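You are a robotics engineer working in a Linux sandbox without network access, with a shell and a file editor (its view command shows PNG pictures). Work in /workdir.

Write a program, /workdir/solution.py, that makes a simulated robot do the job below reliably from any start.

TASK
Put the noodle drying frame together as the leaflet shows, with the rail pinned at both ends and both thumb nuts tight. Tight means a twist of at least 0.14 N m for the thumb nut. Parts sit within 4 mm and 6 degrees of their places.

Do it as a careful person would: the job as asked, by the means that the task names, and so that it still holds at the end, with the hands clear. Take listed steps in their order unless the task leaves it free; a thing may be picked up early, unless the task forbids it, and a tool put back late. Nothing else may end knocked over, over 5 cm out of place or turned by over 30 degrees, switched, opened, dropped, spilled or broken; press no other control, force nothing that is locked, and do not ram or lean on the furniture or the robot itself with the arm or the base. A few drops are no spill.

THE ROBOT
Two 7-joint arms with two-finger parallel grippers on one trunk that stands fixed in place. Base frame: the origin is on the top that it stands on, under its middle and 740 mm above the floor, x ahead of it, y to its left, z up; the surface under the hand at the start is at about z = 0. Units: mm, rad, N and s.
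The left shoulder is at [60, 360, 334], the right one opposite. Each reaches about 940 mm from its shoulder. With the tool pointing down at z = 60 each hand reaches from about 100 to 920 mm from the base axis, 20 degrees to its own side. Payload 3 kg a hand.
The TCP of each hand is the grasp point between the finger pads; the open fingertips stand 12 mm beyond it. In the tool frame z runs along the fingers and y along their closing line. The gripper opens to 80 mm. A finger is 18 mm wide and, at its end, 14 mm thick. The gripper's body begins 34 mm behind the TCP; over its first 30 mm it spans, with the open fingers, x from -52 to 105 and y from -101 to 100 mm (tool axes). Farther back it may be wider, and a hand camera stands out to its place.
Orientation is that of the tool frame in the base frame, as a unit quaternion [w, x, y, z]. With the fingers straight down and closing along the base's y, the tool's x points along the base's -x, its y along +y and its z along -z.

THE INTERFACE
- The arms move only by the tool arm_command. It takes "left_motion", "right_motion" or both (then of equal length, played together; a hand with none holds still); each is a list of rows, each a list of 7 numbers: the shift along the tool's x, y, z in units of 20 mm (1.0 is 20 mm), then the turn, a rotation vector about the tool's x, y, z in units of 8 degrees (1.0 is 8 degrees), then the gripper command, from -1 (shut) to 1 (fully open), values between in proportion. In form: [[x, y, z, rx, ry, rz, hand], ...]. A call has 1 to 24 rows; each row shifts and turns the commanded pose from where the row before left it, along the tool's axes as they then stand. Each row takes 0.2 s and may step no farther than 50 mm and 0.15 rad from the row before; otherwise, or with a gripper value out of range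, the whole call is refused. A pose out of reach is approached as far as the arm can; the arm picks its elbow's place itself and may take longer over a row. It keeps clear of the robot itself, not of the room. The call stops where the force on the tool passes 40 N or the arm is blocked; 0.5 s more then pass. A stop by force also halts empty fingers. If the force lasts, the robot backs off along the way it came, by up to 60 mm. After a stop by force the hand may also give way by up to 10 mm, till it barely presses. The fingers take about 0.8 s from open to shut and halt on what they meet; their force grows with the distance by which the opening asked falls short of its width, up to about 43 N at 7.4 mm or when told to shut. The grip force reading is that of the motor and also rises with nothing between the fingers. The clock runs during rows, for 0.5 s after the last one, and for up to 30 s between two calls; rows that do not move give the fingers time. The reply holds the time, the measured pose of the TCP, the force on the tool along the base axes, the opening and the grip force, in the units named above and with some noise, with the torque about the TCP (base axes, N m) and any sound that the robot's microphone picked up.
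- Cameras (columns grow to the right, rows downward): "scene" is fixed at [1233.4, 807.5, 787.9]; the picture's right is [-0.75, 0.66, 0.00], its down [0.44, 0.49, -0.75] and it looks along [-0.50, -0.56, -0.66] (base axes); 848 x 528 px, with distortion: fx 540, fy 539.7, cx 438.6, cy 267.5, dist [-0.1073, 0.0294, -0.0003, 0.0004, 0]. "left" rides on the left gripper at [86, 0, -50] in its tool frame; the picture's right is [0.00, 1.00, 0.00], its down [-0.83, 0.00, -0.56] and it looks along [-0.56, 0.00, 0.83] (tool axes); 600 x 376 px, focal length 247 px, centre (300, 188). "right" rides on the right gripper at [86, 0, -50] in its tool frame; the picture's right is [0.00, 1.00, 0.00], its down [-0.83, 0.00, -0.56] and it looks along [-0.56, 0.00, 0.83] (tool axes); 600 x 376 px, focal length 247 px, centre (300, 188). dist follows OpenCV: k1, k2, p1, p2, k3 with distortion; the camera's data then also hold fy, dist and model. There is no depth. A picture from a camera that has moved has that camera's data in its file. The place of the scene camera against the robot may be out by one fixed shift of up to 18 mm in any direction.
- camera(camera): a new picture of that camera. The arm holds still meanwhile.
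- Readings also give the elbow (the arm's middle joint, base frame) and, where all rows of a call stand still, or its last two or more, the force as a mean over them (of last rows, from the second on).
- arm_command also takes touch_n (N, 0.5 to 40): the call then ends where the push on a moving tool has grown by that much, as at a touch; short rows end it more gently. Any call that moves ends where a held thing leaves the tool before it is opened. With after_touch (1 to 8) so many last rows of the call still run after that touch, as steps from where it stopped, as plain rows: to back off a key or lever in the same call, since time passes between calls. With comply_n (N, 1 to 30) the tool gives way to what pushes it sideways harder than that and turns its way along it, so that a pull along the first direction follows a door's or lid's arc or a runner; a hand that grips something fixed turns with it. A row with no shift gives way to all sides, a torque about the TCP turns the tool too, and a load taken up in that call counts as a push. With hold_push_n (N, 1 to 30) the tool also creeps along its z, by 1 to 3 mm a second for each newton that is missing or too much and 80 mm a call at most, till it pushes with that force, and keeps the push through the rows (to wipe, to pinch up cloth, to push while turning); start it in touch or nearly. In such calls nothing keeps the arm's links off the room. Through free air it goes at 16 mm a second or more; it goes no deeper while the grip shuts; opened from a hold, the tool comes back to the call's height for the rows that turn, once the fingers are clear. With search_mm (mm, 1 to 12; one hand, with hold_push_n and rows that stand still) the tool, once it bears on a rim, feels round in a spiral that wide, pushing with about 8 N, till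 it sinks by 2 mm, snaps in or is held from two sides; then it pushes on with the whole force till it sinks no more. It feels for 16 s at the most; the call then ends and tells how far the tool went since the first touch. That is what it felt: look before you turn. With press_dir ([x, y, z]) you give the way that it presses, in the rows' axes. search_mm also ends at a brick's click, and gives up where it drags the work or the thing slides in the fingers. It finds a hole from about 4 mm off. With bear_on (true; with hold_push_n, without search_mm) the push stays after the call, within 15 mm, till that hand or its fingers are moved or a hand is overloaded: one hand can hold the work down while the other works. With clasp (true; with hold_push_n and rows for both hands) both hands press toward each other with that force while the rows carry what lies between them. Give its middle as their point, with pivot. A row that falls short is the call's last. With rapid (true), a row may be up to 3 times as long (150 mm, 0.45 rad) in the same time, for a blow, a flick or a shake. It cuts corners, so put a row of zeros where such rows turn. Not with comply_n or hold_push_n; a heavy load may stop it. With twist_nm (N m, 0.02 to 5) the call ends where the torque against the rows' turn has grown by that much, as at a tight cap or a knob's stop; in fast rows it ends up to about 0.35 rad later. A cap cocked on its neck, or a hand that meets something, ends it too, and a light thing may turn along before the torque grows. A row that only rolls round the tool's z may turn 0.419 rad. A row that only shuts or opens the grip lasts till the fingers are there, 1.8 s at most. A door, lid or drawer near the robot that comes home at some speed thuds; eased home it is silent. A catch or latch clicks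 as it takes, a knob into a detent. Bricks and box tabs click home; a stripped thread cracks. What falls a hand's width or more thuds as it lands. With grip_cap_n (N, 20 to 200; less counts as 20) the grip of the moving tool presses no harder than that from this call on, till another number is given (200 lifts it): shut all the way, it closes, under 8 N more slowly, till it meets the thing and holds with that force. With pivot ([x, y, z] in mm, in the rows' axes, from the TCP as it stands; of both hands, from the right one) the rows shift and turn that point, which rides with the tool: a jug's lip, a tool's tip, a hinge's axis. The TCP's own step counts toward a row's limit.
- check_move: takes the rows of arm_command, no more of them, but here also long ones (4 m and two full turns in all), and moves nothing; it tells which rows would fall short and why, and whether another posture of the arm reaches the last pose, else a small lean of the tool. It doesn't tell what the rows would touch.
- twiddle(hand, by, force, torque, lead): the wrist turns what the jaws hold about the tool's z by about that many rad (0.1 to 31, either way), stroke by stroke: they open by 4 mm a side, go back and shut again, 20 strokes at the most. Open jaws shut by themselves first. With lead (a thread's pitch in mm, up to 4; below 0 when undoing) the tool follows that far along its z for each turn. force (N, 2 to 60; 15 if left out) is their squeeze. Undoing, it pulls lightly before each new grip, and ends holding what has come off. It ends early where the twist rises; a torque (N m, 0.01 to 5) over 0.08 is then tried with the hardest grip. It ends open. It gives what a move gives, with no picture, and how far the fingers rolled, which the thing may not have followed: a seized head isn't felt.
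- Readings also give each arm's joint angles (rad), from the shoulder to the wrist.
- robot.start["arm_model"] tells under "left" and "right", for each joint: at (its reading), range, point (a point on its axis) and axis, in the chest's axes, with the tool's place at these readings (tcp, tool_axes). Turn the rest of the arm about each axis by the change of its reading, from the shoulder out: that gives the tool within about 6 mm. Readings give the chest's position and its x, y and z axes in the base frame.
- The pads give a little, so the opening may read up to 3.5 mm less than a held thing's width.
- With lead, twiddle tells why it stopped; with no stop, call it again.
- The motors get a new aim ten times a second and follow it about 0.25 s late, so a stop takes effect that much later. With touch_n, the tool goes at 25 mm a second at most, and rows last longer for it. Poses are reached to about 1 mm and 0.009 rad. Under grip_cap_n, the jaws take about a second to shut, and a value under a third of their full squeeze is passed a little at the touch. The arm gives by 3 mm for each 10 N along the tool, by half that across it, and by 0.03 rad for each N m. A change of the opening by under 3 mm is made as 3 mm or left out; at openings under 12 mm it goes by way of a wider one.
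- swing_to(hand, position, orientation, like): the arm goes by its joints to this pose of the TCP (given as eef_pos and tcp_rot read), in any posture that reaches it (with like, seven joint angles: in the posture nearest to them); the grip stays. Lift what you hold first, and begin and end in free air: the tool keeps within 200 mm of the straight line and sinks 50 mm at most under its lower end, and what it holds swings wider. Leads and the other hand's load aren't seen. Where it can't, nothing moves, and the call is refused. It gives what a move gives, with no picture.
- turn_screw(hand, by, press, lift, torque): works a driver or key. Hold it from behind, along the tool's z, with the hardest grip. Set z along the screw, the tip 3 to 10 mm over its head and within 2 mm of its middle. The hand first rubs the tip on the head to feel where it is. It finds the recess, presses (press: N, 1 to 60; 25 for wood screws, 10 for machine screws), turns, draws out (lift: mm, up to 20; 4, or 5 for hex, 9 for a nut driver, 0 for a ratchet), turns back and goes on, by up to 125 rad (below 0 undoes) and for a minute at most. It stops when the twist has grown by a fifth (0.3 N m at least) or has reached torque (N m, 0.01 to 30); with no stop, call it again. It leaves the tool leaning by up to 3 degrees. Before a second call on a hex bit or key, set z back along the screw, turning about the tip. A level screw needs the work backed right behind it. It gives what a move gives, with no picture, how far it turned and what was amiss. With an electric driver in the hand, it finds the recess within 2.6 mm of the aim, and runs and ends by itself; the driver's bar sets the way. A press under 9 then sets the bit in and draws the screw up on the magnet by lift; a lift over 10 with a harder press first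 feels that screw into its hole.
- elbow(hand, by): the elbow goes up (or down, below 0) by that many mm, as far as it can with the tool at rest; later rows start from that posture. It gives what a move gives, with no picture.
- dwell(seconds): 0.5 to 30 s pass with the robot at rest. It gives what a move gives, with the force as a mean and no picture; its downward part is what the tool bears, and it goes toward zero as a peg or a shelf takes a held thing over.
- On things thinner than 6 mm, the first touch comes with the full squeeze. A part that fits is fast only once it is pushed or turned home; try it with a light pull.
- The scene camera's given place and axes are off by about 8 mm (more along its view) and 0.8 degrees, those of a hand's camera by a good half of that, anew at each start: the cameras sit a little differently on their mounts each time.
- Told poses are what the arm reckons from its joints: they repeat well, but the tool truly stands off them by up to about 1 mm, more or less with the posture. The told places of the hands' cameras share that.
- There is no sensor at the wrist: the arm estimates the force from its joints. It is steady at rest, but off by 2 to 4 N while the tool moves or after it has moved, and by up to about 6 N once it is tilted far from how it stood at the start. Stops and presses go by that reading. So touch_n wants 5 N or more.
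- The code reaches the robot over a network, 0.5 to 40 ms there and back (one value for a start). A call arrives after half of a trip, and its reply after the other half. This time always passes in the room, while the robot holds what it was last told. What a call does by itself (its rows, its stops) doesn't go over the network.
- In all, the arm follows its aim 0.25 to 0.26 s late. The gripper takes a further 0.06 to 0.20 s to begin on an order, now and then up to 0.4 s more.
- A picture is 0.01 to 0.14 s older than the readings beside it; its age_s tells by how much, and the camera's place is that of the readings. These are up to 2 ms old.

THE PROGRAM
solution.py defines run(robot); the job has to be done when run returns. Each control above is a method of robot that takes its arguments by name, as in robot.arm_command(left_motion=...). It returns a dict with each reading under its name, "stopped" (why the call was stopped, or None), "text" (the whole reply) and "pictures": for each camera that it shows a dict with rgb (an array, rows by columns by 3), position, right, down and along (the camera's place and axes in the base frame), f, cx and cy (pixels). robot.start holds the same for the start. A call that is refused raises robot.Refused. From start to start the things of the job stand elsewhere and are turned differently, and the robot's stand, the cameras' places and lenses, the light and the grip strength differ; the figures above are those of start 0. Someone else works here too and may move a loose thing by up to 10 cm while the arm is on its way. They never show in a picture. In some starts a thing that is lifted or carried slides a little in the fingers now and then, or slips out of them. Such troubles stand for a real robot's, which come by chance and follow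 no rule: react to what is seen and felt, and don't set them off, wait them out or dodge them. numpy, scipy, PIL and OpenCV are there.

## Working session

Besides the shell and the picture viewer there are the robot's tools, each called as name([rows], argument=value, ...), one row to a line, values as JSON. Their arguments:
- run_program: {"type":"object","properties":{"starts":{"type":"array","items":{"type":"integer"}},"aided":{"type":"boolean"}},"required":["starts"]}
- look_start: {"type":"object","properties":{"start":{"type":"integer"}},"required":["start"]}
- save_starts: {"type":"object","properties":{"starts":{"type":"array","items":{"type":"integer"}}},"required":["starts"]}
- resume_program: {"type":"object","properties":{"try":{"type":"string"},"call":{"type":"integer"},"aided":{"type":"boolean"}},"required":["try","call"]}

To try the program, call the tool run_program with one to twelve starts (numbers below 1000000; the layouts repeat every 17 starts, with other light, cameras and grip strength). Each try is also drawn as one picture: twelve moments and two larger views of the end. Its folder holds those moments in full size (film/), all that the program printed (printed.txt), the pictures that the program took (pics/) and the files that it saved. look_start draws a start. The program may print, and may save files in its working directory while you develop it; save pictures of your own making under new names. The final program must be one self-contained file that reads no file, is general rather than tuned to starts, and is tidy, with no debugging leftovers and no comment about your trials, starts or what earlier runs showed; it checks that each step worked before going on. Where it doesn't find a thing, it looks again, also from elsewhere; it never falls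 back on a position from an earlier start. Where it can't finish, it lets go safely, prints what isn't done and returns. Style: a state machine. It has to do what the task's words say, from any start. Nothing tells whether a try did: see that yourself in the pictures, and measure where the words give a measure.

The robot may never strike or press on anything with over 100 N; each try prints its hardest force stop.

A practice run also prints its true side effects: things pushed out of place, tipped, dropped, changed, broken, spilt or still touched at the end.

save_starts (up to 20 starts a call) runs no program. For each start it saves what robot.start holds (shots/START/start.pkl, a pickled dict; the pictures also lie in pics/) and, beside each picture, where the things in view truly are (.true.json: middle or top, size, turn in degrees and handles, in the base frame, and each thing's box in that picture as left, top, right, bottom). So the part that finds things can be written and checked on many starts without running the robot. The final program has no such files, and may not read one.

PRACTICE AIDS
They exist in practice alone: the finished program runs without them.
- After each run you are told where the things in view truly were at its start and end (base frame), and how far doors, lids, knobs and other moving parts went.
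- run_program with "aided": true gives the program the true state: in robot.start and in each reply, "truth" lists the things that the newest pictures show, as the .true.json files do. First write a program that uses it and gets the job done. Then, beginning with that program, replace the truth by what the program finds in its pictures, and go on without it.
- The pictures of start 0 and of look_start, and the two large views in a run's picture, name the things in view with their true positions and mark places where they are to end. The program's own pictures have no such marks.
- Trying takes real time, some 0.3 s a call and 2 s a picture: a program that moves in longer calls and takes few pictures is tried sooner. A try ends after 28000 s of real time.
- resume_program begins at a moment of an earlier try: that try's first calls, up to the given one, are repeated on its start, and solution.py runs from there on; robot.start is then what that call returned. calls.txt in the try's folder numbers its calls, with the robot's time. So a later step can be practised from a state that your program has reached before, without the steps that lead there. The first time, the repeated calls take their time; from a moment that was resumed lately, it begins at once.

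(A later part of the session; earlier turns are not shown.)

```bash
cd /workdir && cat src/a_geometry.py src/b_shapes.py
```

```text
import copy
import functools
import itertools
from types import SimpleNamespace

import cv2
import numpy as np
from scipy.spatial import cKDTree
from scipy.spatial.transform import Rotation

# ----------------------------------------------------------------------------
# Geometry: poses are 4 x 4 matrices, lengths are mm, angles are degrees
# ----------------------------------------------------------------------------

X, Y, Z = np.eye(3)
HANDS = ("left", "right")


def unit(v):
    v = np.asarray(v, float)
    return v / np.maximum(np.linalg.norm(v, axis=-1, keepdims=True), 1e-12)


def length(v):
    return float(np.linalg.norm(v))


def pose(rotation=None, position=(0, 0, 0)):
    T = np.eye(4)
    if rotation is not None:
        T[:3, :3] = rotation
    T[:3, 3] = position
    return T


def shift(x, y=None, z=None):
    return pose(None, x if y is None else (x, y, z))


def spin(vector):
    """Rotation matrix of a rotation vector in radians."""
    return cv2.Rodrigues(np.asarray(vector, float))[0]


def spin_of(R):
    """Rotation vector in radians of a rotation matrix or pose."""
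    return Rotation.from_matrix(R[:3, :3]).as_rotvec()


def turn(axis, degrees):
    return pose(spin(unit(axis) * np.radians(degrees)))


def about(point, T):
    """The motion T carried out about a point instead of the origin."""
    return shift(point) @ T @ shift(-np.asarray(point, float))


def inverse(T):
    return pose(T[:3, :3].T, -T[:3, :3].T @ T[:3, 3])


def carry(T, points):
    return np.asarray(points, float) @ T[:3, :3].T + T[:3, 3]


def angle_between(a, b):
    return float(np.degrees(np.arccos(np.clip(unit(a) @ unit(b), -1, 1))))


def apart(A, B):
    """Distance and angle between two poses."""
    return length(A[:3, 3] - B[:3, 3]), np.degrees(length(spin_of(inverse(A) @ B)))


def blend(A, B, s):
    R = A[:3, :3] @ spin(s * spin_of(inverse(A) @ B))
    return pose(R, (1 - s) * A[:3, 3] + s * B[:3, 3])


def heading(v):
    return float(np.degrees(np.arctan2(v[1], v[0])))


def aligned(a, b):
    """The smallest turn that takes the direction a into b."""
    axis = np.cross(unit(a), unit(b))
    return turn(axis, angle_between(a, b)) if length(axis) > 1e-9 else pose()


class Boxes:
    """Oriented boxes: poses (..., n, 4, 4) of their middles, half sizes (n, 3) and
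    the radii (n) by which they are padded all round."""

    def __init__(self, poses=(), halves=(), radii=0.0):
        self.poses = np.asarray(poses, float) if len(poses) else np.zeros((0, 4, 4))
        self.halves = np.asarray(halves, float).reshape(-1, 3)
        self.radii = np.zeros(len(self.halves)) + radii

    def __len__(self):
        return len(self.halves)

    @classmethod
    def spanning(cls, *spans, rounded=0.0):
        """From ((x0, x1), (y0, y1), (z0, z1)) ranges."""
        spans = np.array(spans, float)
        halves = np.abs(np.diff(spans, axis=2)[..., 0]) / 2
        return cls([shift(s.mean(1)) for s in spans], halves - rounded, rounded)

    @classmethod
    def capsule(cls, a, b, radius):
        a, b = np.asarray(a, float), np.asarray(b, float)
        way = (b - a) * (1 if b[2] >= a[2] else -1)
        return cls([shift((a + b) / 2) @ aligned(Z, way)], [(0, 0, length(way) / 2)], radius)

    @classmethod
    def joined(cls, groups):
        groups = [g for g in groups if len(g)]
        if not groups:
            return cls()
        return cls(np.concatenate([g.poses for g in groups], axis=-3),
                   np.concatenate([g.halves for g in groups]), np.concatenate([g.radii for g in groups]))

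    def moved(self, T):
        return Boxes(T[..., None, :, :] @ self.poses, self.halves, self.radii)

    def grown(self, by):
        return Boxes(self.poses, self.halves, self.radii + by)

    def hide(self, points, eye):
        """Which of the points are hidden from the eye by these boxes."""
        if not len(self) or not len(points):
            return np.zeros(len(points), bool)
        R, c, half = self.poses[:, :3, :3], self.poses[:, :3, 3], self.halves + self.radii[:, None]
        middle = points.mean(0)
        way = middle - eye
        s = np.clip((c - eye) @ way / (way @ way), 0, 1)
        reach = np.linalg.norm(points - middle, axis=1).max() + np.linalg.norm(half, axis=1)
        near = np.linalg.norm(eye + s[:, None] * way - c, axis=1) < reach
        R, c, half = R[near], c[near], half[near, None]
        start = (eye - c)[:, None] @ R
        step = (points - eye) @ R
        step = np.where(np.abs(step) < 1e-9, 1e-9, step)
        a, b = (-half - start) / step, (half - start) / step
        enter, leave = np.minimum(a, b).max(2), np.maximum(a, b).min(2)
        return ((enter < leave) & (enter > 0) & (enter < 1)).any(0)

    def gaps(self, other, limit=40.0):
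        """Least separation of each of these boxes from the others, at most limit."""
        poses = self.poses.reshape(-1, 4, 4)
        result = np.full(len(poses), float(limit))
        if not len(self) or not len(other):
            return result.reshape(self.poses.shape[:-2])
        index = np.arange(len(poses)) % len(self)
        halves, radii = self.halves[index], self.radii[index]
        reach = np.linalg.norm(halves, axis=1) + radii + limit
        for T, half, radius in zip(other.poses, other.halves, other.radii):
            offset = (poses[:, :3, 3] - T[:3, 3]) @ T[:3, :3]
            outside = np.sign(offset) * np.maximum(np.abs(offset) - half, 0)
            i = np.flatnonzero(np.einsum("nk,nk->n", outside, outside) < (reach + radius) ** 2)
            if not len(i):
                continue
            A = poses[i, :3, :3].transpose(0, 2, 1) @ T[:3, :3]
            B = np.broadcast_to(np.eye(3), A.shape)
            crossed = np.cross(A[:, :, None], B[:, None]).reshape(-1, 9, 3)
            axes = np.concatenate([A, B, crossed, outside[i, None]], axis=1)
            norms = np.linalg.norm(axes, axis=2)
            gap = (np.abs(axes @ offset[i, :, None])[..., 0] - np.abs(axes) @ half
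                   - (np.abs(axes @ A.transpose(0, 2, 1)) @ halves[i, :, None])[..., 0])
            gap = np.where(norms > 1e-3, gap / np.maximum(norms, 1e-3), -np.inf).max(1)
            result[i] = np.minimum(result[i], gap - radii[i] - radius)
        return result.reshape(self.poses.shape[:-2])
# ----------------------------------------------------------------------------
# Models of the parts, each in the axes that it has in the finished frame:
# x along the plank, y across it, z up
# ----------------------------------------------------------------------------

PLANK_TOP = 28.0
POST_X = 116.0           # middle of each upright from the middle of the plank
TENON = 25.0             # length of an upright's lower tenon
WINDOW = 70.0            # height of the rail's window over the lower shoulder
SHOULDER = 170.0         # height of the upper shoulder over the lower one
NECK_TOP = 190.0         # end of the upper tenon
STUD_TOP = 207.0
RAIL_END = 152.0
PIN_X = 134.0
SHANK = 28.0
ARM_TOP = 22.0
NOTCHES = (-92.0, -62.0, -32.0, 32.0, 62.0, 92.0)
NOTCH_FLOOR = 12.0
ROD_RADIUS = 6.0
NUT_TOP = 16.0


class Shape:
    """Edges to be matched with pictures, and boxes that stand for the solid."""

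    STEP = 2.5

    def __init__(self, kind, colour):
        self.kind, self.colour = kind, colour
        self.edges = np.zeros((0, 14))   # point, tangent, both face normals, convex, smooth
        self.lathes = []
        self.solid = Boxes()             # lies within the part: what hides things
        self.hull = Boxes()              # encloses the part: what the robot avoids

    def edge(self, a, b, n1, n2, convex=True):
        a, b = np.asarray(a, float), np.asarray(b, float)
        count = max(1, int(length(b - a) / self.STEP) - 1)
        s = np.linspace(0, 1, count + 2)[1:-1, None]
        rest = np.tile(np.r_[unit(b - a), unit(n1), unit(n2), convex, False], (count, 1))
        self.edges = np.vstack([self.edges, np.hstack([a + s * (b - a), rest])])

    def prism(self, outline, axes, low, high, hole=False):
        """An anticlockwise outline in the first two axes, drawn out along the third."""
        u, v, w = np.array(axes, float)
        outline = np.array(outline[::-1] if hole else outline, float)
        sides = np.roll(outline, -1, 0) - outline
        points = outline[:, :1] * u + outline[:, 1:] * v
        normals = unit(sides[:, 1:] * u - sides[:, :1] * v)
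        for k, a in enumerate(points):
            b = points[(k + 1) % len(points)]
            self.edge(a + low * w, b + low * w, normals[k], -w)
            self.edge(a + high * w, b + high * w, normals[k], w)
            convex = sides[k - 1, 0] * sides[k, 1] > sides[k - 1, 1] * sides[k, 0]
            self.edge(a + low * w, a + high * w, normals[k - 1], normals[k], convex)

    def ring(self, T, radius, before, after, convex=True, smooth=False):
        """A circle about T's z between two faces with (radial, axial) normals."""
        a = np.linspace(0, 2 * np.pi, max(16, int(radius * 3.5)), endpoint=False)
        out = np.c_[np.cos(a), np.sin(a), 0 * a] @ T[:3, :3].T
        axis = T[:3, 2]
        rows = np.hstack([T[:3, 3] + radius * out, np.cross(axis, out),
                          before[0] * out + before[1] * axis, after[0] * out + after[1] * axis,
                          np.tile([convex, smooth], (len(a), 1))])
        self.edges = np.vstack([self.edges, rows])

    def lathe(self, profile, T=pose()):
        """A (radius, height) profile, from the bottom up, turned about T's z."""
        profile = np.array(profile, float)
        sides = unit(np.diff(profile, axis=0))
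        normals = np.c_[sides[:, 1], -sides[:, 0]]
        for k in range(1, len(sides)):
            convex = sides[k - 1, 0] * sides[k, 1] > sides[k - 1, 1] * sides[k, 0]
            self.ring(T @ shift(0, 0, profile[k, 1]), profile[k, 0], normals[k - 1], normals[k], convex,
                      smooth=sides[k - 1] @ sides[k] > 0.8)
        for (r0, h0), (r1, h1), normal in zip(profile, profile[1:], normals):
            if h1 - h0 > 1.5:
                self.lathes.append((T, r0, h0, r1, h1, normal))
                r = min(r0, r1)
                core = Boxes.spanning(*[((-a * r, a * r), (-b * r, b * r), (h0, h1))
                                        for a, b in ((.92, .38), (.7, .7), (.38, .92))])
                self.solid = Boxes.joined([self.solid, core.moved(T)])

    def fill(self, *spans):
        self.solid = Boxes.joined([self.solid, Boxes.spanning(*spans)])

    @functools.cache
    def inner_points(self):
        """Points spread evenly through the solid."""
        random, volumes = np.random.default_rng(0), self.solid.halves.prod(1)
        boxes = random.choice(len(volumes), 160, p=volumes / volumes.sum())
        return np.array([carry(self.solid.poses[k], random.uniform(-0.95, 0.95, 3) * self.solid.halves[k])
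                         for k in boxes])

    def middle(self):
        return (self.edges[:, :3].min(0) + self.edges[:, :3].max(0)) / 2

    def outline(self, eye):
        """Points, tangents, outward directions, convexity and whether they are on
        the silhouette, of the edges that face an eye (given in the part's axes)."""
        e = self.edges
        sight = eye - e[:, :3]
        front1, front2 = (sight * e[:, 6:9]).sum(1) > 0, (sight * e[:, 9:12]).sum(1) > 0
        keep = np.select([e[:, 13] > 0, e[:, 12] > 0], [front1 ^ front2, front1 | front2], front1 & front2)
        rows = [np.c_[e[:, :6], unit(e[:, 6:9] + e[:, 9:12]), e[:, 12], front1 ^ front2][keep]]
        for T, r0, h0, r1, h1, (radial, axial) in self.lathes:
            local = carry(inverse(T), eye)
            cosine = (r0 * radial - axial * (local[2] - h0)) / (radial * np.hypot(*local[:2]) + 1e-9)
            if abs(cosine) >= 1:
                continue
            for a in np.arctan2(local[1], local[0]) + np.array([-1, 1]) * np.arccos(cosine):
                out, axis = T[:3, :3] @ (np.cos(a), np.sin(a), 0), T[:3, 2]
                start, end = (T[:3, 3] + r * out + h * axis for r, h in ((r0, h0), (r1, h1)))
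                count = max(1, int((h1 - h0) / 2) - 1)
                s = np.linspace(0, 1, count + 2)[1:-1, None]
                rest = np.r_[unit(end - start), radial * out + axial * axis, 1, 1]
                rows.append(np.hstack([start + s * (end - start), np.tile(rest, (count, 1))]))
        rows = np.vstack(rows)
        return rows[:, :3], rows[:, 3:6], rows[:, 6:9], rows[:, 9] > 0, rows[:, 10] > 0


def rectangle(half_u, half_v, u=0.0, v=0.0):
    return [(u - half_u, v - half_v), (u + half_u, v - half_v),
            (u + half_u, v + half_v), (u - half_u, v + half_v)]


def mirrored(half_outline):
    return list(half_outline) + [(-u, v) for u, v in half_outline[::-1]]


def both(half):
    return -half, half


def plank_shape():
    s = Shape("plank", "brown")
    s.prism(rectangle(150, 60), (X, Y, Z), 0, PLANK_TOP)
    for side in both(1):
        s.prism(rectangle(8.5, 15.5, side * POST_X), (X, Y, Z), 0, PLANK_TOP, hole=True)
        s.fill((both(150), (side * 15.5, side * 60), (0, PLANK_TOP)),
               ((side * (POST_X + 8.5), side * 150), both(60), (0, PLANK_TOP)))
    s.fill((both(POST_X - 8.5), both(60), (0, PLANK_TOP)))
    s.hull = Boxes.spanning((both(150), both(60), (0, PLANK_TOP)))
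    return s


def upright_shape():
    s, half = Shape("upright", "pale"), 10.6
    s.prism(mirrored([(15, -TENON), (15, 0), (23, 0), (23, SHOULDER), (10, SHOULDER), (10, NECK_TOP)]),
            (Y, Z, X), -8, 8)
    s.prism(rectangle(half, half, 0, WINDOW), (Y, Z, X), -8, 8, hole=True)
    s.lathe([(3, NECK_TOP), (3, STUD_TOP), (0, STUD_TOP)])
    tenons = (both(8), both(15), (-TENON, 0)), (both(8), both(10), (SHOULDER, NECK_TOP))
    s.fill((both(8), both(23), (0, WINDOW - half)), (both(8), both(23), (WINDOW + half, SHOULDER)),
           (both(8), (half, 23), (0, SHOULDER)), (both(8), (-23, -half), (0, SHOULDER)), *tenons)
    s.hull = Boxes.spanning((both(8), both(23), (0, SHOULDER)), *tenons,
                            (both(3), both(3), (NECK_TOP, STUD_TOP)))
    return s


def rail_shape():
    s, body, tip = Shape("rail", "brown"), RAIL_END - 4, 8.4
    for a, b in itertools.product(both(1), both(1)):
        s.edge((-body, 10 * a, 10 * b), (body, 10 * a, 10 * b), a * Y, b * Z)
        for u, v in ((Y, Z), (Z, Y)):
            taper = b * u + 0.4 * a * X
            for x, half, neighbour in ((RAIL_END, tip, a * X), (body, 10, b * u)):
                middle = a * x * X + half * b * u
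                s.edge(middle - half * v, middle + half * v, neighbour, taper)
        s.ring(shift(a * PIN_X, 0, 10 * b), 4.6, (0, b), (0, b))
    s.fill((both(body), both(10), both(10)), (both(RAIL_END), both(tip), both(tip)))
    s.hull = Boxes.spanning((both(RAIL_END), both(10), both(10)))
    return s


def arm_shape():
    s, half, bevel = Shape("arm", "brown"), 6.6, 2.0
    side, lands = [(108, 0), (108, ARM_TOP - bevel), (108 - bevel, ARM_TOP)], [108 - bevel]
    for y in NOTCHES[:2:-1]:
        side += [(y + half + bevel, ARM_TOP), (y + half, ARM_TOP - bevel), (y + half, NOTCH_FLOOR),
                 (y - half, NOTCH_FLOOR), (y - half, ARM_TOP - bevel), (y - half - bevel, ARM_TOP)]
        lands += [y + half + bevel, y - half - bevel]
    side[-2:] = [(NOTCHES[3] - half, ARM_TOP)]
    s.prism(mirrored(side), (Y, Z, X), -14, 14)
    s.prism(rectangle(8.5, 10.5), (X, Y, Z), 0, ARM_TOP, hole=True)
    for sign in both(1):
        s.fill((both(14), (sign * 10.5, sign * 108), (0, NOTCH_FLOOR)),
               (both(14), (sign * 10.5, sign * (NOTCHES[3] - half)), (0, ARM_TOP)),
               ((sign * 8.5, sign * 14), both(10.5), (0, ARM_TOP)),
               *[(both(14), (sign * a, sign * b), (0, ARM_TOP)) for a, b in zip(lands[:-1:2], lands[1::2])])
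    s.hull = Boxes.spanning((both(14), both(108), (0, ARM_TOP)))
    return s


def pin_shape():
    s = Shape("pin", "red")
    s.lathe([(0, -SHANK), (3.2, -SHANK), (4, 0.9 - SHANK), (4, 0), (8, 0), (9, 1), (9, 15), (6, 20), (0, 20)])
    s.hull = Boxes.spanning((both(4), both(4), (-SHANK, 0)), (both(8.5), both(8.5), (0, 20)))
    return s


def nut_shape():
    s = Shape("nut", "brass")
    s.lathe([(0, 0), (7, 0), (7, 5.5), (12.5, 5.5), (12.5, NUT_TOP - 1), (11.5, NUT_TOP), (0, NUT_TOP)])
    s.ring(shift(0, 0, NUT_TOP - 0.8), 3.1, (0, 1), (0, 1))
    s.hull = Boxes.spanning((both(12), both(12), (0, NUT_TOP)))
    return s


def rod_shape():
    s = Shape("rod", "pale")
    s.lathe([(0, -150), (ROD_RADIUS, -150), (ROD_RADIUS, 150), (0, 150)], turn(Y, 90))
    s.hull = Boxes.spanning((both(150), both(ROD_RADIUS), both(ROD_RADIUS)))
    return s


def block_shape():
    s = Shape("block", "blue")
    s.prism(rectangle(50, 20), (X, Y, Z), 0, 30)
    for side in both(1):
        s.ring(shift(side * 25, 0, 30), 5, (0, 1), (0, 1))
    s.fill((both(50), both(20), (0, 30)))
    s.hull = s.solid
    return s


def leaflet_shape():
    """The origin is the middle of the sheet's lower edge; the print faces along x."""
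    s, lean = Shape("leaflet", "paper"), turn(Y, -30)
    sheet = carry(lean, [(0, y, z) for y, z in rectangle(210, 150, 0, 150)])
    for a, b in zip(sheet, np.roll(sheet, -1, 0)):
        out = np.cross(b - a, lean[:3, 0])
        s.edge(a, b, lean[:3, 0] + 1e-5 * out, -lean[:3, 0] + 1e-5 * out)
    s.solid = Boxes.spanning(((-2, -0.5), both(209), (1, 299))).moved(lean)
    s.hull = Boxes.joined([Boxes.spanning(((-12, 0), both(210), (0, 300))).moved(lean),
                           Boxes.spanning(((-185, 0), both(210), (0, 6)),
                                          ((-185, -110), both(210), (0, 190)))])
    return s


SHAPES = {s.kind: s for s in (plank_shape(), upright_shape(), rail_shape(), arm_shape(), pin_shape(),
                              nut_shape(), rod_shape(), block_shape(), leaflet_shape())}


class Node:
    """A pose relative to a parent: the room (None), another node or a hand's name."""

    def __init__(self, local, parent=None):
        self.local, self.parent = local, parent
        self.anchor = None      # the middle of its leeway, if that is not where it was last seen

    def attach(self, parent, local):
        self.parent, self.local, self.anchor = parent, local, local if parent else None

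    def chain(self, tools):
        parent = tools[self.parent] if isinstance(self.parent, str) else self.parent
        return [self] + (parent.chain(tools) if parent else [])

    def world(self, tools=None):
        T = np.eye(4)
        for node in self.chain(tools):
            T = node.local @ T
        return T


class Part(Node):
    def __init__(self, kind, local, parent=None):
        super().__init__(local, parent)
        self.kind, self.shape = kind, SHAPES[kind]
```

```bash
cd /workdir && cat src/c_fitting.py
```

```text
# ----------------------------------------------------------------------------
# Fitting the models to pictures
# ----------------------------------------------------------------------------

def camera_pose(picture):
    axes = np.array([picture["right"], picture["down"], picture["along"]], float).T
    u, _, v = np.linalg.svd(axes)
    return pose(u @ v, picture["position"])


def sample(image, pixels):
    """Interpolated values of an image at pixel positions of any shape."""
    flat = np.asarray(pixels, np.float32).reshape(-1, 2)
    padded = np.pad(flat, ((0, -len(flat) % 256 or 256), (0, 0))).reshape(-1, 256, 2)
    values = cv2.remap(image, padded, None, cv2.INTER_LINEAR, borderMode=cv2.BORDER_CONSTANT)
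    return values.reshape(-1, *image.shape[2:])[:len(flat)].reshape(*np.shape(pixels)[:-1], *image.shape[2:])


class View:
    """A picture with its camera, the hands' poses at that time and the robot's bulk."""

    def __init__(self, picture, mount, tools, bulk):
        self.rgb = np.asarray(picture["rgb"])[..., :3]
        self.mount, self.tools, self.bulk = mount, tools, bulk
        self.focal = np.array([picture["f"], picture.get("fy", picture["f"])], float)
        self.centre = np.array([picture["cx"], picture["cy"]], float) - 0.5
        self.distortion = np.array(picture.get("dist", np.zeros(5)), float)
        self.size = np.array(self.rgb.shape[1::-1])
        self.smooth = cv2.GaussianBlur(self.rgb.astype(np.float32), (0, 0), 0.6)
        self.table_colour = None
        self.cache = {}

    @property
    def camera(self):
        return self.mount.world(self.tools)

    def project(self, points, camera=None):
        """Pixels of points; those outside the field of view land far off the picture."""
        local = carry(inverse(self.camera if camera is None else camera), points)
        n = local[..., :2] / np.maximum(local[..., 2:], 1e-3)
        r2 = (n * n).sum(-1, keepdims=True)
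        if self.distortion.any():
            k1, k2, p1, p2, k3 = self.distortion
            a, b, r2 = n[..., :1], n[..., 1:], np.minimum(r2, 1.6)
            n = n * (1 + r2 * (k1 + r2 * (k2 + r2 * k3))) + np.concatenate(
                [2 * p1 * a * b + p2 * (r2 + 2 * a * a), p1 * (r2 + 2 * b * b) + 2 * p2 * a * b], -1)
        return np.clip(n * self.focal + self.centre, -9000, 9000)

    def inside(self, pixels, border=3):
        return ((pixels > border) & (pixels < self.size - 1 - border)).all(-1)

    def edge_field(self, blur):
        """The picture's edges as vectors at twice their angle, spread over blur pixels."""
        level = max(0, round(2 * np.log2(blur)))
        if level not in self.cache:
            gx, gy = (cv2.Sobel(self.smooth, cv2.CV_32F, *order, scale=1 / 8) for order in ((1, 0), (0, 1)))
            field = np.dstack([(gx * gx - gy * gy).sum(2), (2 * gx * gy).sum(2)])
            field /= (np.linalg.norm(field, axis=2) + (self.smooth.mean(2) + 20) / 2.5)[..., None]
            self.cache[level] = cv2.GaussianBlur(field, (0, 0), 2 ** (level / 2)) * 2 ** (level / 2)
        return self.cache[level]

    def visible_edges(self, part, others):
        """The part's edge points that this view should show, with their places in it."""
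        T, camera = part.world(self.tools), self.camera
        eye = carry(inverse(T), camera[:3, 3])
        points, tangents, outward, convex, rim = part.shape.outline(eye)
        pixels = self.project(carry(T, points), camera)
        keep = self.inside(pixels)
        keep[keep] = ~part.shape.solid.grown(-0.1).hide(points[keep] + 0.25 * outward[keep], eye)
        screens = Boxes.joined([self.bulk] + [o.shape.solid.grown(0.7).moved(o.world(self.tools))
                                              for o in others if o is not part])
        keep[keep] = ~screens.hide(carry(T, points[keep]), camera[:3, 3])
        points, tangents, outward, pixels = points[keep], tangents[keep], outward[keep], pixels[keep]
        along = self.project(carry(T, points + tangents), camera) - pixels
        normals = unit(along)[:, ::-1] * (1, -1)
        away = self.project(carry(T, points + outward), camera) - pixels
        normals *= np.where((normals * away).sum(1) < 0, -1, 1)[:, None]
        weights = np.clip(np.linalg.norm(along, axis=1) * Shape.STEP / 5, 0.05, 1)
        return SimpleNamespace(points=points, pixels=pixels, normals=normals, weights=weights,
                               convex=convex[keep], rim=rim[keep])

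    def match(self, part, others, reach):
        """For each clear model edge point, the picture's edge within reach (pixels)."""
        e = self.visible_edges(part, others)
        keep = e.convex.copy()
        if len(e.points) > 1:
            i, j = cKDTree(e.pixels).query_pairs(6, output_type="ndarray").T
            across = np.abs(((e.pixels[i] - e.pixels[j]) * e.normals[i]).sum(1))
            twins = (across > 0.5) & (across < 2.6) & (np.abs((e.normals[i] * e.normals[j]).sum(1)) > 0.985)
            keep[i[twins]] = keep[j[twins]] = False
        points, pixels, normals = e.points[keep], e.pixels[keep], e.normals[keep]
        offsets = np.arange(-reach - 1.5, reach + 1.51, 0.5)
        line = pixels[:, None] + offsets[None, :, None] * normals[:, None]
        sideways = (normals[:, ::-1] * (1, -1))[:, None]
        profile = sum(sample(self.smooth, line + k * sideways) for k in (-1.5, -0.5, 0.5, 1.5)) / 4
        slope = np.linalg.norm(profile[:, 2:] - profile[:, :-2], axis=2)
        slope /= np.sqrt((profile[:, 1:-1].mean(2) + 20) / 120)
        middle, offsets = slope[:, 1:-1], offsets[2:-2]
        peaks = (middle >= slope[:, :-2]) & (middle > slope[:, 2:]) & (middle > 4)
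        merit = peaks * np.sqrt(np.minimum(middle, 40)) * np.exp(-0.5 * (offsets / reach) ** 2)
        rows, best = np.arange(len(points)), merit.argmax(1)
        low, top, high = (slope[rows, best + k] for k in range(3))
        found = offsets[best] + 0.25 * (high - low) / np.maximum(2 * top - low - high, 1e-3)
        hit = merit[rows, best] > 0
        return SimpleNamespace(view=self, part=part, points=points, normals=normals, hit=hit,
                               targets=pixels + np.where(hit, found, 0)[:, None] * normals,
                               errors=np.where(hit, found, np.inf), weights=e.weights[keep],
                               trust=hit * e.weights[keep] * np.minimum(top / 12, 1))


def pivot_of(node):
    """The point that a node turns about when it is corrected, in its parent's axes."""
    if not isinstance(node, Part) or isinstance(node.parent, Part):
        return node.local[:3, 3].copy()
    return np.zeros(3) if isinstance(node.parent, str) else carry(node.local, node.shape.middle())


def search(views, part, others, spans):
    """Tries the part all over the spans (three lengths, three angles, either way)
    and leaves it where its edges lie best on those of the views."""
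    radius = np.linalg.norm(part.shape.edges[:, :3] - carry(inverse(part.local), pivot_of(part)), axis=1).max()
    scale = np.r_[1, 1, 1, np.full(3, np.radians(radius))]
    spans = np.array(spans) * scale
    step = 2.0
    while np.prod(2 * np.floor(spans / step + 0.3) + 1) > 2500:
        step *= 1.2
    while True:
        grid = np.array(list(itertools.product(*[np.arange(-n, n + 1) for n in np.floor(spans / step + 0.3)])))
        grid = grid * step / scale
        turns, pivot = Rotation.from_rotvec(grid[:, 3:], degrees=True).as_matrix(), pivot_of(part)
        score = -1e-6 * (grid ** 2).sum(1)
        for view in views:
            e = view.visible_edges(part, others)
            pick = np.flatnonzero(e.convex)
            every = len(pick) // 130 + 1
            pick = pick[::every]
            if len(pick) < 4:
                continue
            T = part.world(view.tools)
            points = (carry(part.local, e.points[pick]) - pivot) @ turns.transpose(0, 2, 1) + pivot + grid[:, None, :3]
            pixels = view.project(points, part.local @ inverse(T) @ view.camera)
            distance = length(carry(T, e.points.mean(0)) - view.camera[:3, 3])
            field = sample(view.edge_field(0.55 * step * view.focal[0] / distance), pixels)
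            nx, ny = e.normals[pick].T
            score += (field * np.c_[nx * nx - ny * ny, 2 * nx * ny]).sum(2) @ e.weights[pick] * every
        best = score.argmax()
        part.local = about(pivot, pose(turns[best], grid[best, :3])) @ part.local
        if step <= 2.0:
            return
        spans, step = np.minimum(spans, 1.2 * step), max(step / 2.4, 2.0)


def twist_rows(node, pivot, tools, points, gradients):
    """How residuals change with a node's shift and turn in its parent's axes."""
    parent = node.world(tools) @ inverse(node.local)
    g = gradients @ parent[:3, :3]
    return np.hstack([g, np.cross(carry(inverse(parent), points) - pivot, g)])


def fit(views, parts, free, others=(), reaches=(4, 2.5, 1.5), given=None):
    """Moves the free nodes till the parts' edges lie on those in the views.

    free gives for each node how far it may be off: three lengths and three angles,
    in its parent's axes. Edges are matched anew within each of the reaches (pixels),
    unless matches are given. Returns for each part the share of its edges that were
    met and their amount, and for each node how well it is now known."""
    nodes = list(free)
    slot = {node: slice(6 * k, 6 * k + 6) for k, node in enumerate(nodes)}
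    first = {node: node.local if node.anchor is None else node.anchor for node in nodes}
    pivot = {node: pivot_of(node) for node in nodes}
    stiffness = np.concatenate([np.r_[s[:3], np.radians(s[3:])] for s in free.values()]) ** -2.0
    screens = list(parts) + [o for o in others if o not in parts]
    for reach in reaches:
        matches = given or [view.match(part, screens, reach) for view in views for part in parts]
        for scale in (reach / 2, reach / 3, reach / 4):
            H, b = np.diag(stiffness), np.zeros(len(stiffness))
            for node in nodes:
                moved = node.local @ inverse(first[node])
                b[slot[node]] = np.r_[carry(moved, pivot[node]) - pivot[node], spin_of(moved)]
            b *= stiffness
            for m in matches:
                if not m.hit.any():
                    continue
                view, camera = m.view, m.view.camera
                points = carry(m.part.world(view.tools), m.points)
                local = carry(inverse(camera), points)
                errors = ((view.project(points, camera) - m.targets) * m.normals).sum(1)
                g = m.normals * view.focal / local[:, 2:]
                g = np.c_[g, -(g * local[:, :2]).sum(1) / local[:, 2]] @ camera[:3, :3].T
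                J = np.zeros((len(points), len(b)))
                for sign, owner in ((1, m.part), (-1, view.mount)):
                    for node in owner.chain(view.tools):
                        if node in slot:
                            J[:, slot[node]] += sign * twist_rows(node, pivot[node], view.tools, points, g)
                w = m.trust / (1 + (errors / scale) ** 2) / 0.8 ** 2
                H += J.T @ (J * w[:, None])
                b += J.T @ (w * errors)
            step = -np.linalg.solve(H, b)
            for node in nodes:
                s = step[slot[node]]
                node.local = about(pivot[node], pose(spin(s[3:]), s[:3])) @ node.local
    spread = np.sqrt(np.diag(np.linalg.inv(H)))
    result = SimpleNamespace(share={}, amount={}, matches=matches,
                             spread={n: np.r_[spread[slot[n]][:3], np.degrees(spread[slot[n]][3:])] for n in nodes})
    for part in parts:
        own = [m for m in matches if m.part is part]
        result.amount[part] = sum(m.weights[np.abs(m.errors) < 1.0].sum() for m in own)
        result.share[part] = result.amount[part] / max(sum(m.weights.sum() for m in own), 1e-6)
    return result
```

```bash
cd /workdir && cat src/d_finding.py src/e_arm.py
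```

```text
# ----------------------------------------------------------------------------
# Finding things in pictures
# ----------------------------------------------------------------------------

# Ranges of redness, blueness and brightness (see colour_logs), each less the table's
COLOURS = {
    "table": ((-0.2, 0.17), (-0.15, 0.13), (-1.3, 1.0)),
    "brown": ((0.45, 1.0), (-0.27, 0.2), (-1.9, 0.3)),
    "pale": ((0.25, 0.7), (-0.29, 0.04), (-0.9, 1.0)),
    "red": ((0.72, 3.0), (0.24, 2.0), (-2.7, 0.2)),
    "brass": ((0.08, 0.8), (-2.0, -0.23), (-1.6, 1.2)),
    "blue": ((-0.4, 0.3), (0.15, 1.0), (-2.2, 0.0)),
}
WOOD = {"brown", "pale"}

# How each kind of thing can rest, the usual ways first
RESTS = {
    "plank": [pose()],
    "upright": [shift(0, 0, 8) @ turn(Y, 90) @ shift(0, 0, -85), shift(0, 0, 23) @ turn(X, 90) @ shift(0, 0, -85)],
    "rail": [shift(0, 0, 10), shift(0, 0, 10) @ turn(X, 90)],
    "arm": [pose(), shift(0, 0, 14) @ turn(Y, 90) @ shift(0, 0, -11), shift(0, 0, ARM_TOP) @ turn(Y, 180)],
    "pin": [shift(0, 0, SHANK + 1), shift(0, 0, 9) @ turn(Y, 90), shift(0, 0, 20) @ turn(Y, 180)],
    "nut": [pose(), shift(0, 0, 12.4) @ turn(Y, 90) @ shift(0, 0, -8)],
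    "rod": [shift(0, 0, 16), shift(0, 0, ROD_RADIUS)],
    "block": [pose()],
}
FLAT = (8, 8, 0.06, 0.03, 0.03, 4)     # leeway of a thing that lies on the table
ROUGH = (10, 10, 10, 0.8, 0.8, 4)     # the same, as an uncorrected camera sees it
CONVINCING = 0.63                     # least merit of a thing that counts as seen


def colour_logs(view):
    red, green, blue = np.log(view.smooth + 4).transpose(2, 0, 1)
    return np.dstack([red - green, blue + red / 2 - 1.5 * green, green])


def table_colour(view):
    """The commonest blue-green colour in a view."""
    logs = colour_logs(view)[::3, ::3].reshape(-1, 3)
    logs = logs[(logs[:, 0] < -0.05) & (logs[:, 1] < -0.05) & (logs[:, 1] > -0.45)]
    return np.median(logs, axis=0) if len(logs) > 2000 else None


def colour_map(view, colour):
    """How well each pixel fits a colour, from 0 to 1."""
    if colour not in view.cache:
        logs = colour_logs(view) - view.table_colour
        low, high = np.array(COLOURS[colour]).T
        depth = np.minimum(logs - low, high - logs) / (0.08, 0.08, 0.3)
        view.cache[colour] = np.clip(depth.min(2) + 0.5, 0, 1).astype(np.float32)
    return view.cache[colour]


def corners(boxes):
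    signs = np.array(list(itertools.product(both(1), repeat=3)))
    return np.array([carry(T, signs * (half + radius))
                     for T, half, radius in zip(boxes.poses, boxes.halves, boxes.radii)]).reshape(-1, 8, 3)


def silhouette(view, boxes):
    """The pixels that boxes cover."""
    mask, camera = np.zeros(view.rgb.shape[:2], np.uint8), view.camera
    for box in corners(boxes):
        depth = carry(inverse(camera), box)[:, 2]
        if depth.max() > 10:
            front, back = box[depth > 10], box[depth <= 10]
            a, b = depth[depth > 10, None], depth[None, depth <= 10]
            cut = front[:, None] + ((a - 10) / (a - b))[..., None] * (back[None] - front[:, None])
            pixels = view.project(np.vstack([front, cut.reshape(-1, 3)]), camera)
            cv2.fillConvexPoly(mask, cv2.convexHull(np.round(pixels).astype(np.int32)), 1)
    return mask


def ground(region, cell, height=0.0):
    """A grid of points over ((x0, x1), (y0, y1)), indexed by y and x."""
    x, y = np.meshgrid(*[np.arange(low, high, cell) for low, high in region])
    return np.dstack([x, y, np.full_like(x, height)])


def guesses(view, shape, rest, region, known, count):
    """Poses within a region at which a patch of the thing's colour has its outline."""
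    box = corners(shape.hull.moved(rest))
    if shape.kind == "pin" and abs(rest[2, 2]) > 0.5:
        box = box[1:]
    low, high = box.min((0, 1)), box.max((0, 1))
    size = (high - low)[:2].max()
    cell = 2.0 if size < 100 else 3.0
    reach = int((np.abs([low[:2], high[:2]]).max() * 1.15 + 30) / cell)
    points = ground([(a - reach * cell, b + reach * cell) for a, b in region], cell, (low[2] + high[2]) / 2)
    pixels = view.project(points)
    alike = [p for p in known if p.kind == "leaflet" or p.shape.colour == shape.colour or WOOD >= {p.shape.colour, shape.colour}]
    hidden = silhouette(view, Boxes.joined([view.bulk] + [p.shape.solid.grown(2).moved(p.world(view.tools)) for p in alike]))
    seen = sample(1 - hidden.astype(np.float32), pixels)
    patch = sample(colour_map(view, shape.colour), pixels) * seen
    sight = view.camera[:3, 3] - points[patch > 0.5].mean(0) if (patch > 0.5).any() else Z
    smear = min(length(sight[:2]) / max(sight[2], 1), 1.5) * (high[2] - low[2]) / 2
    round_about = size < 30 and abs(rest[2, 2]) > 0.5
    best, yaws = None, None
    for yaw in [0] if round_about else np.arange(0, 360 if shape.kind == "pin" else 180, min(1300 / size, 30)):
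        inner = np.zeros((2 * reach + 1,) * 2, np.uint8)
        for b in box:
            outline = carry(turn(Z, yaw), b)[:, :2] / cell + reach
            cv2.fillConvexPoly(inner, cv2.convexHull(np.round(outline * 16).astype(np.int32)), 1, shift=4)
        away = cv2.distanceTransform(1 - inner, cv2.DIST_L2, 3) * cell
        halo = (away > smear + 1) & (away < smear + 10)
        template = (inner / inner.sum() - 1.0 * halo / halo.sum()).astype(np.float32)
        score = cv2.matchTemplate(patch, template, cv2.TM_CCORR)
        score = cv2.GaussianBlur(score, (0, 0), 1.0)
        if best is None:
            best, yaws = score, np.zeros(score.shape)
        else:
            yaws[score > best] = yaw
            best = np.maximum(best, score)
    found = []
    spacing = int(max((high - low)[:2].min() / 2, 12) / cell) * 2 + 1
    peaks = np.argwhere((best >= cv2.dilate(best, np.ones((spacing, spacing), np.uint8))) & (best > 0.25))
    for row, column in sorted(peaks.tolist(), key=lambda p: -best[p[0], p[1]])[:count]:
        x, y, _ = points[row + reach, column + reach]
        found.append((best[row, column], shift(x, y, 0) @ turn(Z, yaws[row, column]) @ rest))
    return found


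def leaflet_guess(views, region):
    """The pose at which the leaflet's outline has the table outside it and none inside."""
    edges = SHAPES["leaflet"].edges[::16]
    outward = unit(edges[:, 6:9] + edges[:, 9:12])
    yaws = np.arange(-40, 41, 5)
    for cell in (24, 8, 3):
        spots = ground(region, cell).reshape(-1, 1, 3)
        scores = np.zeros((len(yaws), len(spots)))
        for (k, yaw), view in itertools.product(enumerate(yaws), views):
            out, inner = (view.project(spots + carry(turn(Z, yaw), edges[:, :3] + s * cell * outward)) for s in (1, -1))
            table = colour_map(view, "table")
            scores[k] += ((sample(table, out) - 1.5 * sample(table, inner)) * view.inside(inner)).sum(1)
        k, spot = np.unravel_index(scores.argmax(), scores.shape)
        region = [(middle - 2 * cell, middle + 2 * cell) for middle in spots[spot, 0, :2]]
        best = shift(spots[spot, 0]) @ turn(Z, yaws[k])
        yaws = yaws[k] + np.arange(-3, 4) * cell / 14
    return best


def colour_fit(views, part, others):
    """How much of the part's bulk shows its colour, less what spills over its outline
    (0 to 1), and the largest share of the part that one view shows."""
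    filled, spilt, shown = [np.zeros(0)], [np.zeros(1)], 0.0
    for view in views:
        T, eye = part.world(view.tools), view.camera[:3, 3]
        near = [o.shape.solid.grown(1).moved(o.world(view.tools)) for o in others if o is not part]
        points = carry(T, part.shape.inner_points())
        pixels = view.project(points)
        clear = view.inside(pixels)
        clear[clear] = ~Boxes.joined([view.bulk] + near).hide(points[clear], eye)
        if clear.mean() < 0.15:
            continue
        shown, colour = max(shown, clear.mean()), colour_map(view, part.shape.colour)
        filled.append(sample(colour, pixels[clear]))
        e = view.visible_edges(part, others)
        beside = (e.pixels + e.normals * (2 + 2.5 * view.focal[0] / length(T[:3, 3] - eye)))[e.rim]
        taken = silhouette(view, Boxes.joined(near + [part.shape.solid.moved(T)]))
        spilt.append(sample(colour, beside[sample(taken, beside) == 0]))
    filled = np.concatenate(filled)
    return filled.sum() / max(len(filled), 1) * (1 - np.concatenate(spilt).mean()), shown


def merit(views, part, others, leeway):
    """Fits a part to the views and tells how convincing it is there, from 0 to 1."""
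    share = fit(views, [part], {part: leeway}, others).share[part]
    return float(np.sqrt(share * colour_fit(views, part, others)[0]))


def find(kind, views, known, region, count=1, rests=None, leeway=FLAT):
    """Up to count things of a kind that lie within a region, the most convincing first."""
    shape, trials = SHAPES[kind], []
    doubt = {"plank": 45, "pin": 8, "nut": 8, "rod": 10}.get(kind, 16)
    spans = (doubt, doubt, leeway[2], 0, 0, {"pin": 15, "nut": 0, "rod": 2.5}.get(kind, 5))
    for rest in rests or RESTS[kind]:
        seeds = [(score, T, view) for view in views
                 for score, T in guesses(view, shape, rest, region, known, count + 2)]
        tried = []
        for _, T, view in sorted(seeds, key=lambda seed: -seed[0]):
            if len(tried) > 2 * count + 2 or any(length(T[:3, 3] - t[:3, 3]) < 7 for t in tried):
                continue
            tried.append(T)
            for flip in (0, 180) if kind == "upright" else (0,):
                part = Part(kind, about(carry(T, (0, 0, SHOULDER / 2)), turn(Z, flip)) @ T)
                search([view], part, known, spans)
                trials.append((merit(views, part, known, leeway), part))
    found = []
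    for score, part in sorted(trials, key=lambda trial: -trial[0]):
        part.score, bulk = score, part.shape.hull.moved(part.local)
        if score > CONVINCING and all(bulk.gaps(o.shape.hull.moved(o.local)).min() > -4 for o in found):
            found.append(part)
    if 0 < len(found) < count:
        found += find(kind, views, known + found, region, count - len(found), rests, leeway)
    return found[:count]


def around(T, radius):
    return [(middle - radius, middle + radius) for middle in T[:2, 3]]


def calibrate(views, plank, others):
    """Corrects the cameras' mounts so that all views agree about the plank."""
    matches = []
    for view in views:
        seen = Part("plank", plank.local)
        search([view], seen, others, (30, 30, 16, 0, 0, 2))
        result = fit([view], [seen], {seen: ROUGH}, others, (5, 4, 2.5, 1.5))
        if result.share[seen] > 0.7:
            result.matches[0].part = plank
            matches += result.matches
    if matches:
        fit(views, [plank], {plank: FLAT, **camera_leeway(views)}, others, (40, 12, 4, 1.5), matches)
    return {m.view for m in matches}


def camera_leeway(views):
    free = {}
    for view in views:
        if view.mount.parent:
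            free[view.mount] = (6, 6, 6, 0.6, 0.6, 0.6)
            free[view.tools[view.mount.parent]] = (0.5, 0.5, 0.5, 0.08, 0.08, 0.08)
        else:
            free[view.mount] = (15, 15, 15, 0.9, 0.9, 0.9)
    return free
# ----------------------------------------------------------------------------
# The arms: kinematics, bulk and paths
# ----------------------------------------------------------------------------

DOWN = pose(np.diag([-1.0, 1.0, -1.0]))
OPEN = 80.0


def fingers(opening):
    g = opening / 2
    return Boxes.spanning(*[(both(x), (side * (g + y0), side * (g + y1)), z) for side in both(1)
                            for x, y0, y1, z in ((9, 0, 14, (-6, 12)), (10, 6, 20, (-16, -6)),
                                                 (10.5, 11, 26, (-36, -16)))])


def palm(hand):
    """The hand without its fingers, padded by the room that it is to be given."""
    knob = (-48, 48 if hand == "left" else -48, -130)
    return Boxes.joined([
        Boxes.spanning((both(20), both(102), (-120, -34)), rounded=6),
        Boxes.spanning(((-52, -28), both(16), (-82, -45))),
        Boxes([shift(87, 0, -66) @ turn(Y, -34)], [(14, 14, 14)]),
        Boxes.capsule((20, 0, -92), (80, 0, -72), 7),
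        Boxes.spanning((both(44), both(44), (-185, -95)), rounded=28),
        Boxes.capsule((0, 0, -134), knob, 26)]).grown(3)


class Arm:
    LEVERS = np.array([800, 800, 500, 600, 330, 330, 200.0])

    def __init__(self, start, hand):
        model = start["arm_model"][hand]
        chest = pose(np.array(start["chest axes"], float).T, start["chest position"])
        self.hand = hand
        self.rest = np.array(model["at"], float)
        self.low, self.high = np.array(model["range"], float).T
        self.points = carry(chest, model["point"])
        self.axes = unit(np.array(model["axis"], float) @ chest[:3, :3].T)
        self.crosses = np.array([np.cross(np.eye(3), a) for a in self.axes])
        self.tool = chest @ pose(Rotation.from_matrix(np.array(model["tool_axes"]).T).as_matrix(), model["tcp"])
        self.palm = palm(hand)
        self.links = self.link_capsules()
        self.base = Boxes.capsule(self.points[0], self.points[0] * (1, 1, 0), 100)
        self.random = np.random.default_rng(0)

    def link_capsules(self):
        """(joint, capsules) of the links, as they stand at the model's own readings."""
        shoulder, _, upper, elbow, wrist, _, flange = self.points
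        up, forward = unit(upper - shoulder), -self.axes[4] * np.sign(self.axes[4] @ (elbow - wrist))
        tool_z = self.tool[:3, 2]
        out = unit(flange - wrist - tool_z * ((flange - wrist) @ tool_z))
        mirror = -1 if self.hand == "left" else 1
        side = mirror * np.cross(out, tool_z)
        hinge = mirror * np.cross(unit(elbow - upper), -up)
        head = wrist + 88 * out
        layout = [(1, shoulder, upper - 90 * up, 64),
                  (2, upper - 90 * up, elbow + 45 * hinge, 62), (2, elbow - 60 * hinge, elbow + 60 * hinge, 58),
                  (3, elbow - 45 * hinge, wrist - 290 * forward, 60),
                  (4, wrist - 290 * forward, wrist - 200 * forward + 10 * side, 57),
                  (4, wrist - 190 * forward + 40 * side, wrist - 90 * forward + 85 * side, 44),
                  (4, wrist - 90 * forward + 85 * side, wrist + 85 * side, 46),
                  (4, wrist - 5 * side, wrist + 80 * side, 54),
                  (5, wrist, head - 10 * tool_z, 52), (5, head + 10 * tool_z, head - 38 * tool_z, 48)]
        return [(joint, Boxes.capsule(a, b, radius + 8)) for joint, a, b, radius in layout]

    def motions(self, q):
        """How each link has moved from the model's posture: (..., 7, 4, 4)."""
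        angle = (np.asarray(q, float) - self.rest)[..., None, None]
        R = np.eye(3) + np.sin(angle) * self.crosses + (1 - np.cos(angle)) * (self.crosses @ self.crosses)
        G = np.zeros(R.shape[:-2] + (4, 4))
        G[..., :3, :3], G[..., 3, 3] = R, 1
        G[..., :3, 3] = self.points - (R @ self.points[..., None])[..., 0]
        for j in range(1, 7):
            G[..., j, :, :] = G[..., j - 1, :, :] @ G[..., j, :, :]
        return G

    def forward(self, q):
        return self.motions(q)[..., 6, :, :] @ self.tool

    def jacobian(self, q):
        """The tool's poses and Jacobians, with lengths in units of 300 mm."""
        G = self.motions(q)
        T = G[:, 6] @ self.tool
        axes = (G[..., :3, :3] @ self.axes[..., None])[..., 0]
        points = (G[..., :3, :3] @ self.points[..., None])[..., 0] + G[..., :3, 3]
        J = np.concatenate([np.cross(axes, T[:, None, :3, 3] - points) / 300, axes], axis=2)
        return T, J.transpose(0, 2, 1)

    def solve(self, targets, q, rounds):
        """Joint angles for the target poses, found from q, and which of them were reached."""
        q, busy = q.copy(), np.arange(len(q))
        for _ in range(rounds):
            T, J = self.jacobian(q[busy])
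            turned = Rotation.from_matrix(targets[busy, :3, :3] @ T[:, :3, :3].transpose(0, 2, 1))
            error = np.hstack([(targets[busy, :3, 3] - T[:, :3, 3]) / 300, turned.as_rotvec()])
            size = np.linalg.norm(error, axis=1)
            far = size > 1e-3
            busy, J, error, size = busy[far], J[far], error[far], size[far, None, None]
            if not len(busy):
                break
            damped = J @ J.transpose(0, 2, 1) + np.eye(6) * (1e-4 + 0.05 * np.minimum(size, 1))
            step = (J.transpose(0, 2, 1) @ np.linalg.solve(damped, error[..., None]))[..., 0]
            step /= np.maximum(np.abs(step).max(1, keepdims=True) / 0.5, 1)
            q[busy] = np.clip(q[busy] + step, self.low + 0.05, self.high - 0.05)
        reached = np.ones(len(q), bool)
        reached[busy] = False
        return q, reached

    def seeds(self, targets, count):
        way = targets[:, :2, 3] - self.points[0, :2]
        bearing = np.arctan2(way[:, 1], way[:, 0]) * self.axes[0, 2]
        q = np.tile([0, 0.5, 0, 1.8, 0, 0.8, 0], (len(targets), count, 1))
        swivel = self.random.uniform(-1, 1, count)
        q[..., 0], q[..., 2] = bearing[:, None] - 0.8 * swivel, swivel
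        q[..., 4] = self.random.permutation(np.linspace(-2.2, 2.2, count))
        q[..., 6] = self.random.permutation(np.linspace(self.low[6] + 0.6, self.high[6] - 0.6, count))
        return q

    def link_bulk(self, q):
        G = self.motions(q)
        return Boxes.joined([boxes.moved(G[..., joint, :, :]) for joint, boxes in self.links])

    def hand_bulk(self, opening, load=Boxes()):
        return Boxes.joined([self.palm, fingers(opening), load])

    def bulk(self, q, hand_bulk):
        return Boxes.joined([self.link_bulk(q), hand_bulk.moved(self.forward(q))])

    def strain(self, q):
        """How awkward postures are: near a joint's limit, stretched out or near singular."""
        room = np.minimum(q - self.low, self.high - q)
        J = self.jacobian(q)[1]
        agility = np.sqrt(np.maximum(np.linalg.eigvalsh(J @ J.transpose(0, 2, 1))[:, 0], 0))
        cost = (12 * (np.maximum(0.55 - room, 0) ** 2).sum(1) + 4 * np.maximum(1.1 - q[:, 3], 0) ** 2
                + 0.25 * q[:, 2] ** 2 + 0.05 * q[:, 4] ** 2 + 40 * np.maximum(0.25 - agility, 0) ** 2)
        return np.where((room.min(1) < 0.15) | (q[:, 3] < 0.68) | (agility < 0.05), np.inf, cost)

    def postures(self, routes, obstacles, near=None, tries=14):
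        """For routes (n, waypoints, 4, 4) of the tool: the cost of the best way to
        follow each (inf if there is none) and its joint angles at the waypoints."""
        count, steps = routes.shape[:2]
        seeds = self.seeds(routes[:, 0], tries)
        if near is not None:
            seeds[:, 0] = near
        owner = np.repeat(np.arange(count), tries)
        q, cost = np.zeros((len(owner), steps, 7)), np.zeros(len(owner))
        alive, last = np.arange(len(owner)), seeds.reshape(-1, 7)
        for k in range(steps):
            if not len(alive):
                break
            found, reached = self.solve(routes[owner[alive], k], last, 15 if k else 35)
            if k:
                reached &= np.abs(found - last).max(1) < 0.9
            alive, last = alive[reached], found[reached]
            if len(alive):
                cost[alive] = np.maximum(cost[alive], self.strain(last))
                fine = np.isfinite(cost[alive])
                alive, last = alive[fine], last[fine]
                q[alive, k] = last
        total = np.full(len(owner), np.inf)
        if len(alive):
            gap = self.link_bulk(q[alive]).gaps(obstacles, 35).min((1, 2))
            total[alive] = np.where(gap > 0, cost[alive] + (1 - gap / 35) ** 2 * 1.5, np.inf)
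            if near is not None:
                total[alive] += 0.04 * ((q[alive, 0] - near) ** 2).sum(1)
        best = total.reshape(count, tries).argmin(1) + np.arange(count) * tries
        return total[best], q[best]

    def path(self, start, goal, hand_bulk, obstacles, margin=16.0):
        """Joint waypoints from start to goal that keep clear of the obstacles, or None."""
        levers = self.LEVERS + np.linalg.norm(hand_bulk.poses[:, :3, 3], axis=1).max() * (np.arange(7) > 3) * 0.5

        def gaps(q):
            bulk = self.bulk(q, hand_bulk)
            gap = bulk.gaps(obstacles, margin)
            own = len(self.links)
            gap[:, own:] = np.minimum(gap[:, own:], hand_bulk.moved(self.forward(q)).gaps(self.base, margin))
            return gap

        ends = gaps(np.array([start, goal]))

        def free(a, b):
            q = np.linspace(a, b, int(length((b - a) * levers) / 14) + 2)
            need = np.minimum(margin, np.minimum(*[
                gap + 0.08 * np.maximum(np.linalg.norm((q - end) * levers, axis=1, keepdims=True) - 10, 0)
                for gap, end in zip(ends, (start, goal))])) - 0.5
            return all((gaps(q[k::4]) >= need[k::4]).all() for k in range(min(4, len(q))))

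        def raised(q, by):
            found, reached = self.solve((shift(0, 0, by) @ self.forward(q))[None], q[None], 25)
            return found[0] if reached[0] else q + (0, -by / 700, 0, 0, 0, 0, 0)

        def shortened(points):
            result, k = [points[0]], 0
            while k < len(points) - 1:
                k = next(j for j in range(len(points) - 1, k, -1) if j == k + 1 or free(points[k], points[j]))
                result.append(points[k])
            return result

        if free(start, goal):
            return [start, goal]
        heights = self.forward(np.array([start, goal]))[:, 2, 3]
        for level in (heights.max(), *(h for h in (120, 200, 280, 360, 440) if h > heights.max() + 20)):
            a, b = (raised(q, level - h) for q, h in zip((start, goal), heights))
            middle = (a + b) / 2
            middle = raised(middle, max(0, level - self.forward(middle)[2, 3]))
            points = [start, a, middle, b, goal]
            if all(free(*leg) for leg in zip(points, points[1:])):
                return shortened(points)
        trees = [[start]], [[goal]]
        for k in range(400):
            aim = np.clip(start + (goal - start) * self.random.random() + self.random.normal(0, 0.6, 7),
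                          self.low + 0.2, self.high - 0.2)
            grown, other = trees[k % 2], trees[1 - k % 2]
            branch = min(grown, key=lambda b: length((b[-1] - aim) * levers))
            step = aim - branch[-1]
            aim = branch[-1] + step * min(1, self.random.uniform(60, 400) / length(step * levers))
            if free(branch[-1], aim):
                grown.append(branch + [aim])
                meeting = min(other, key=lambda b: length((b[-1] - aim) * levers))
                if free(aim, meeting[-1]):
                    points = grown[-1] + meeting[::-1]
                    return shortened(points[::-1] if k % 2 else points)
        return None
```

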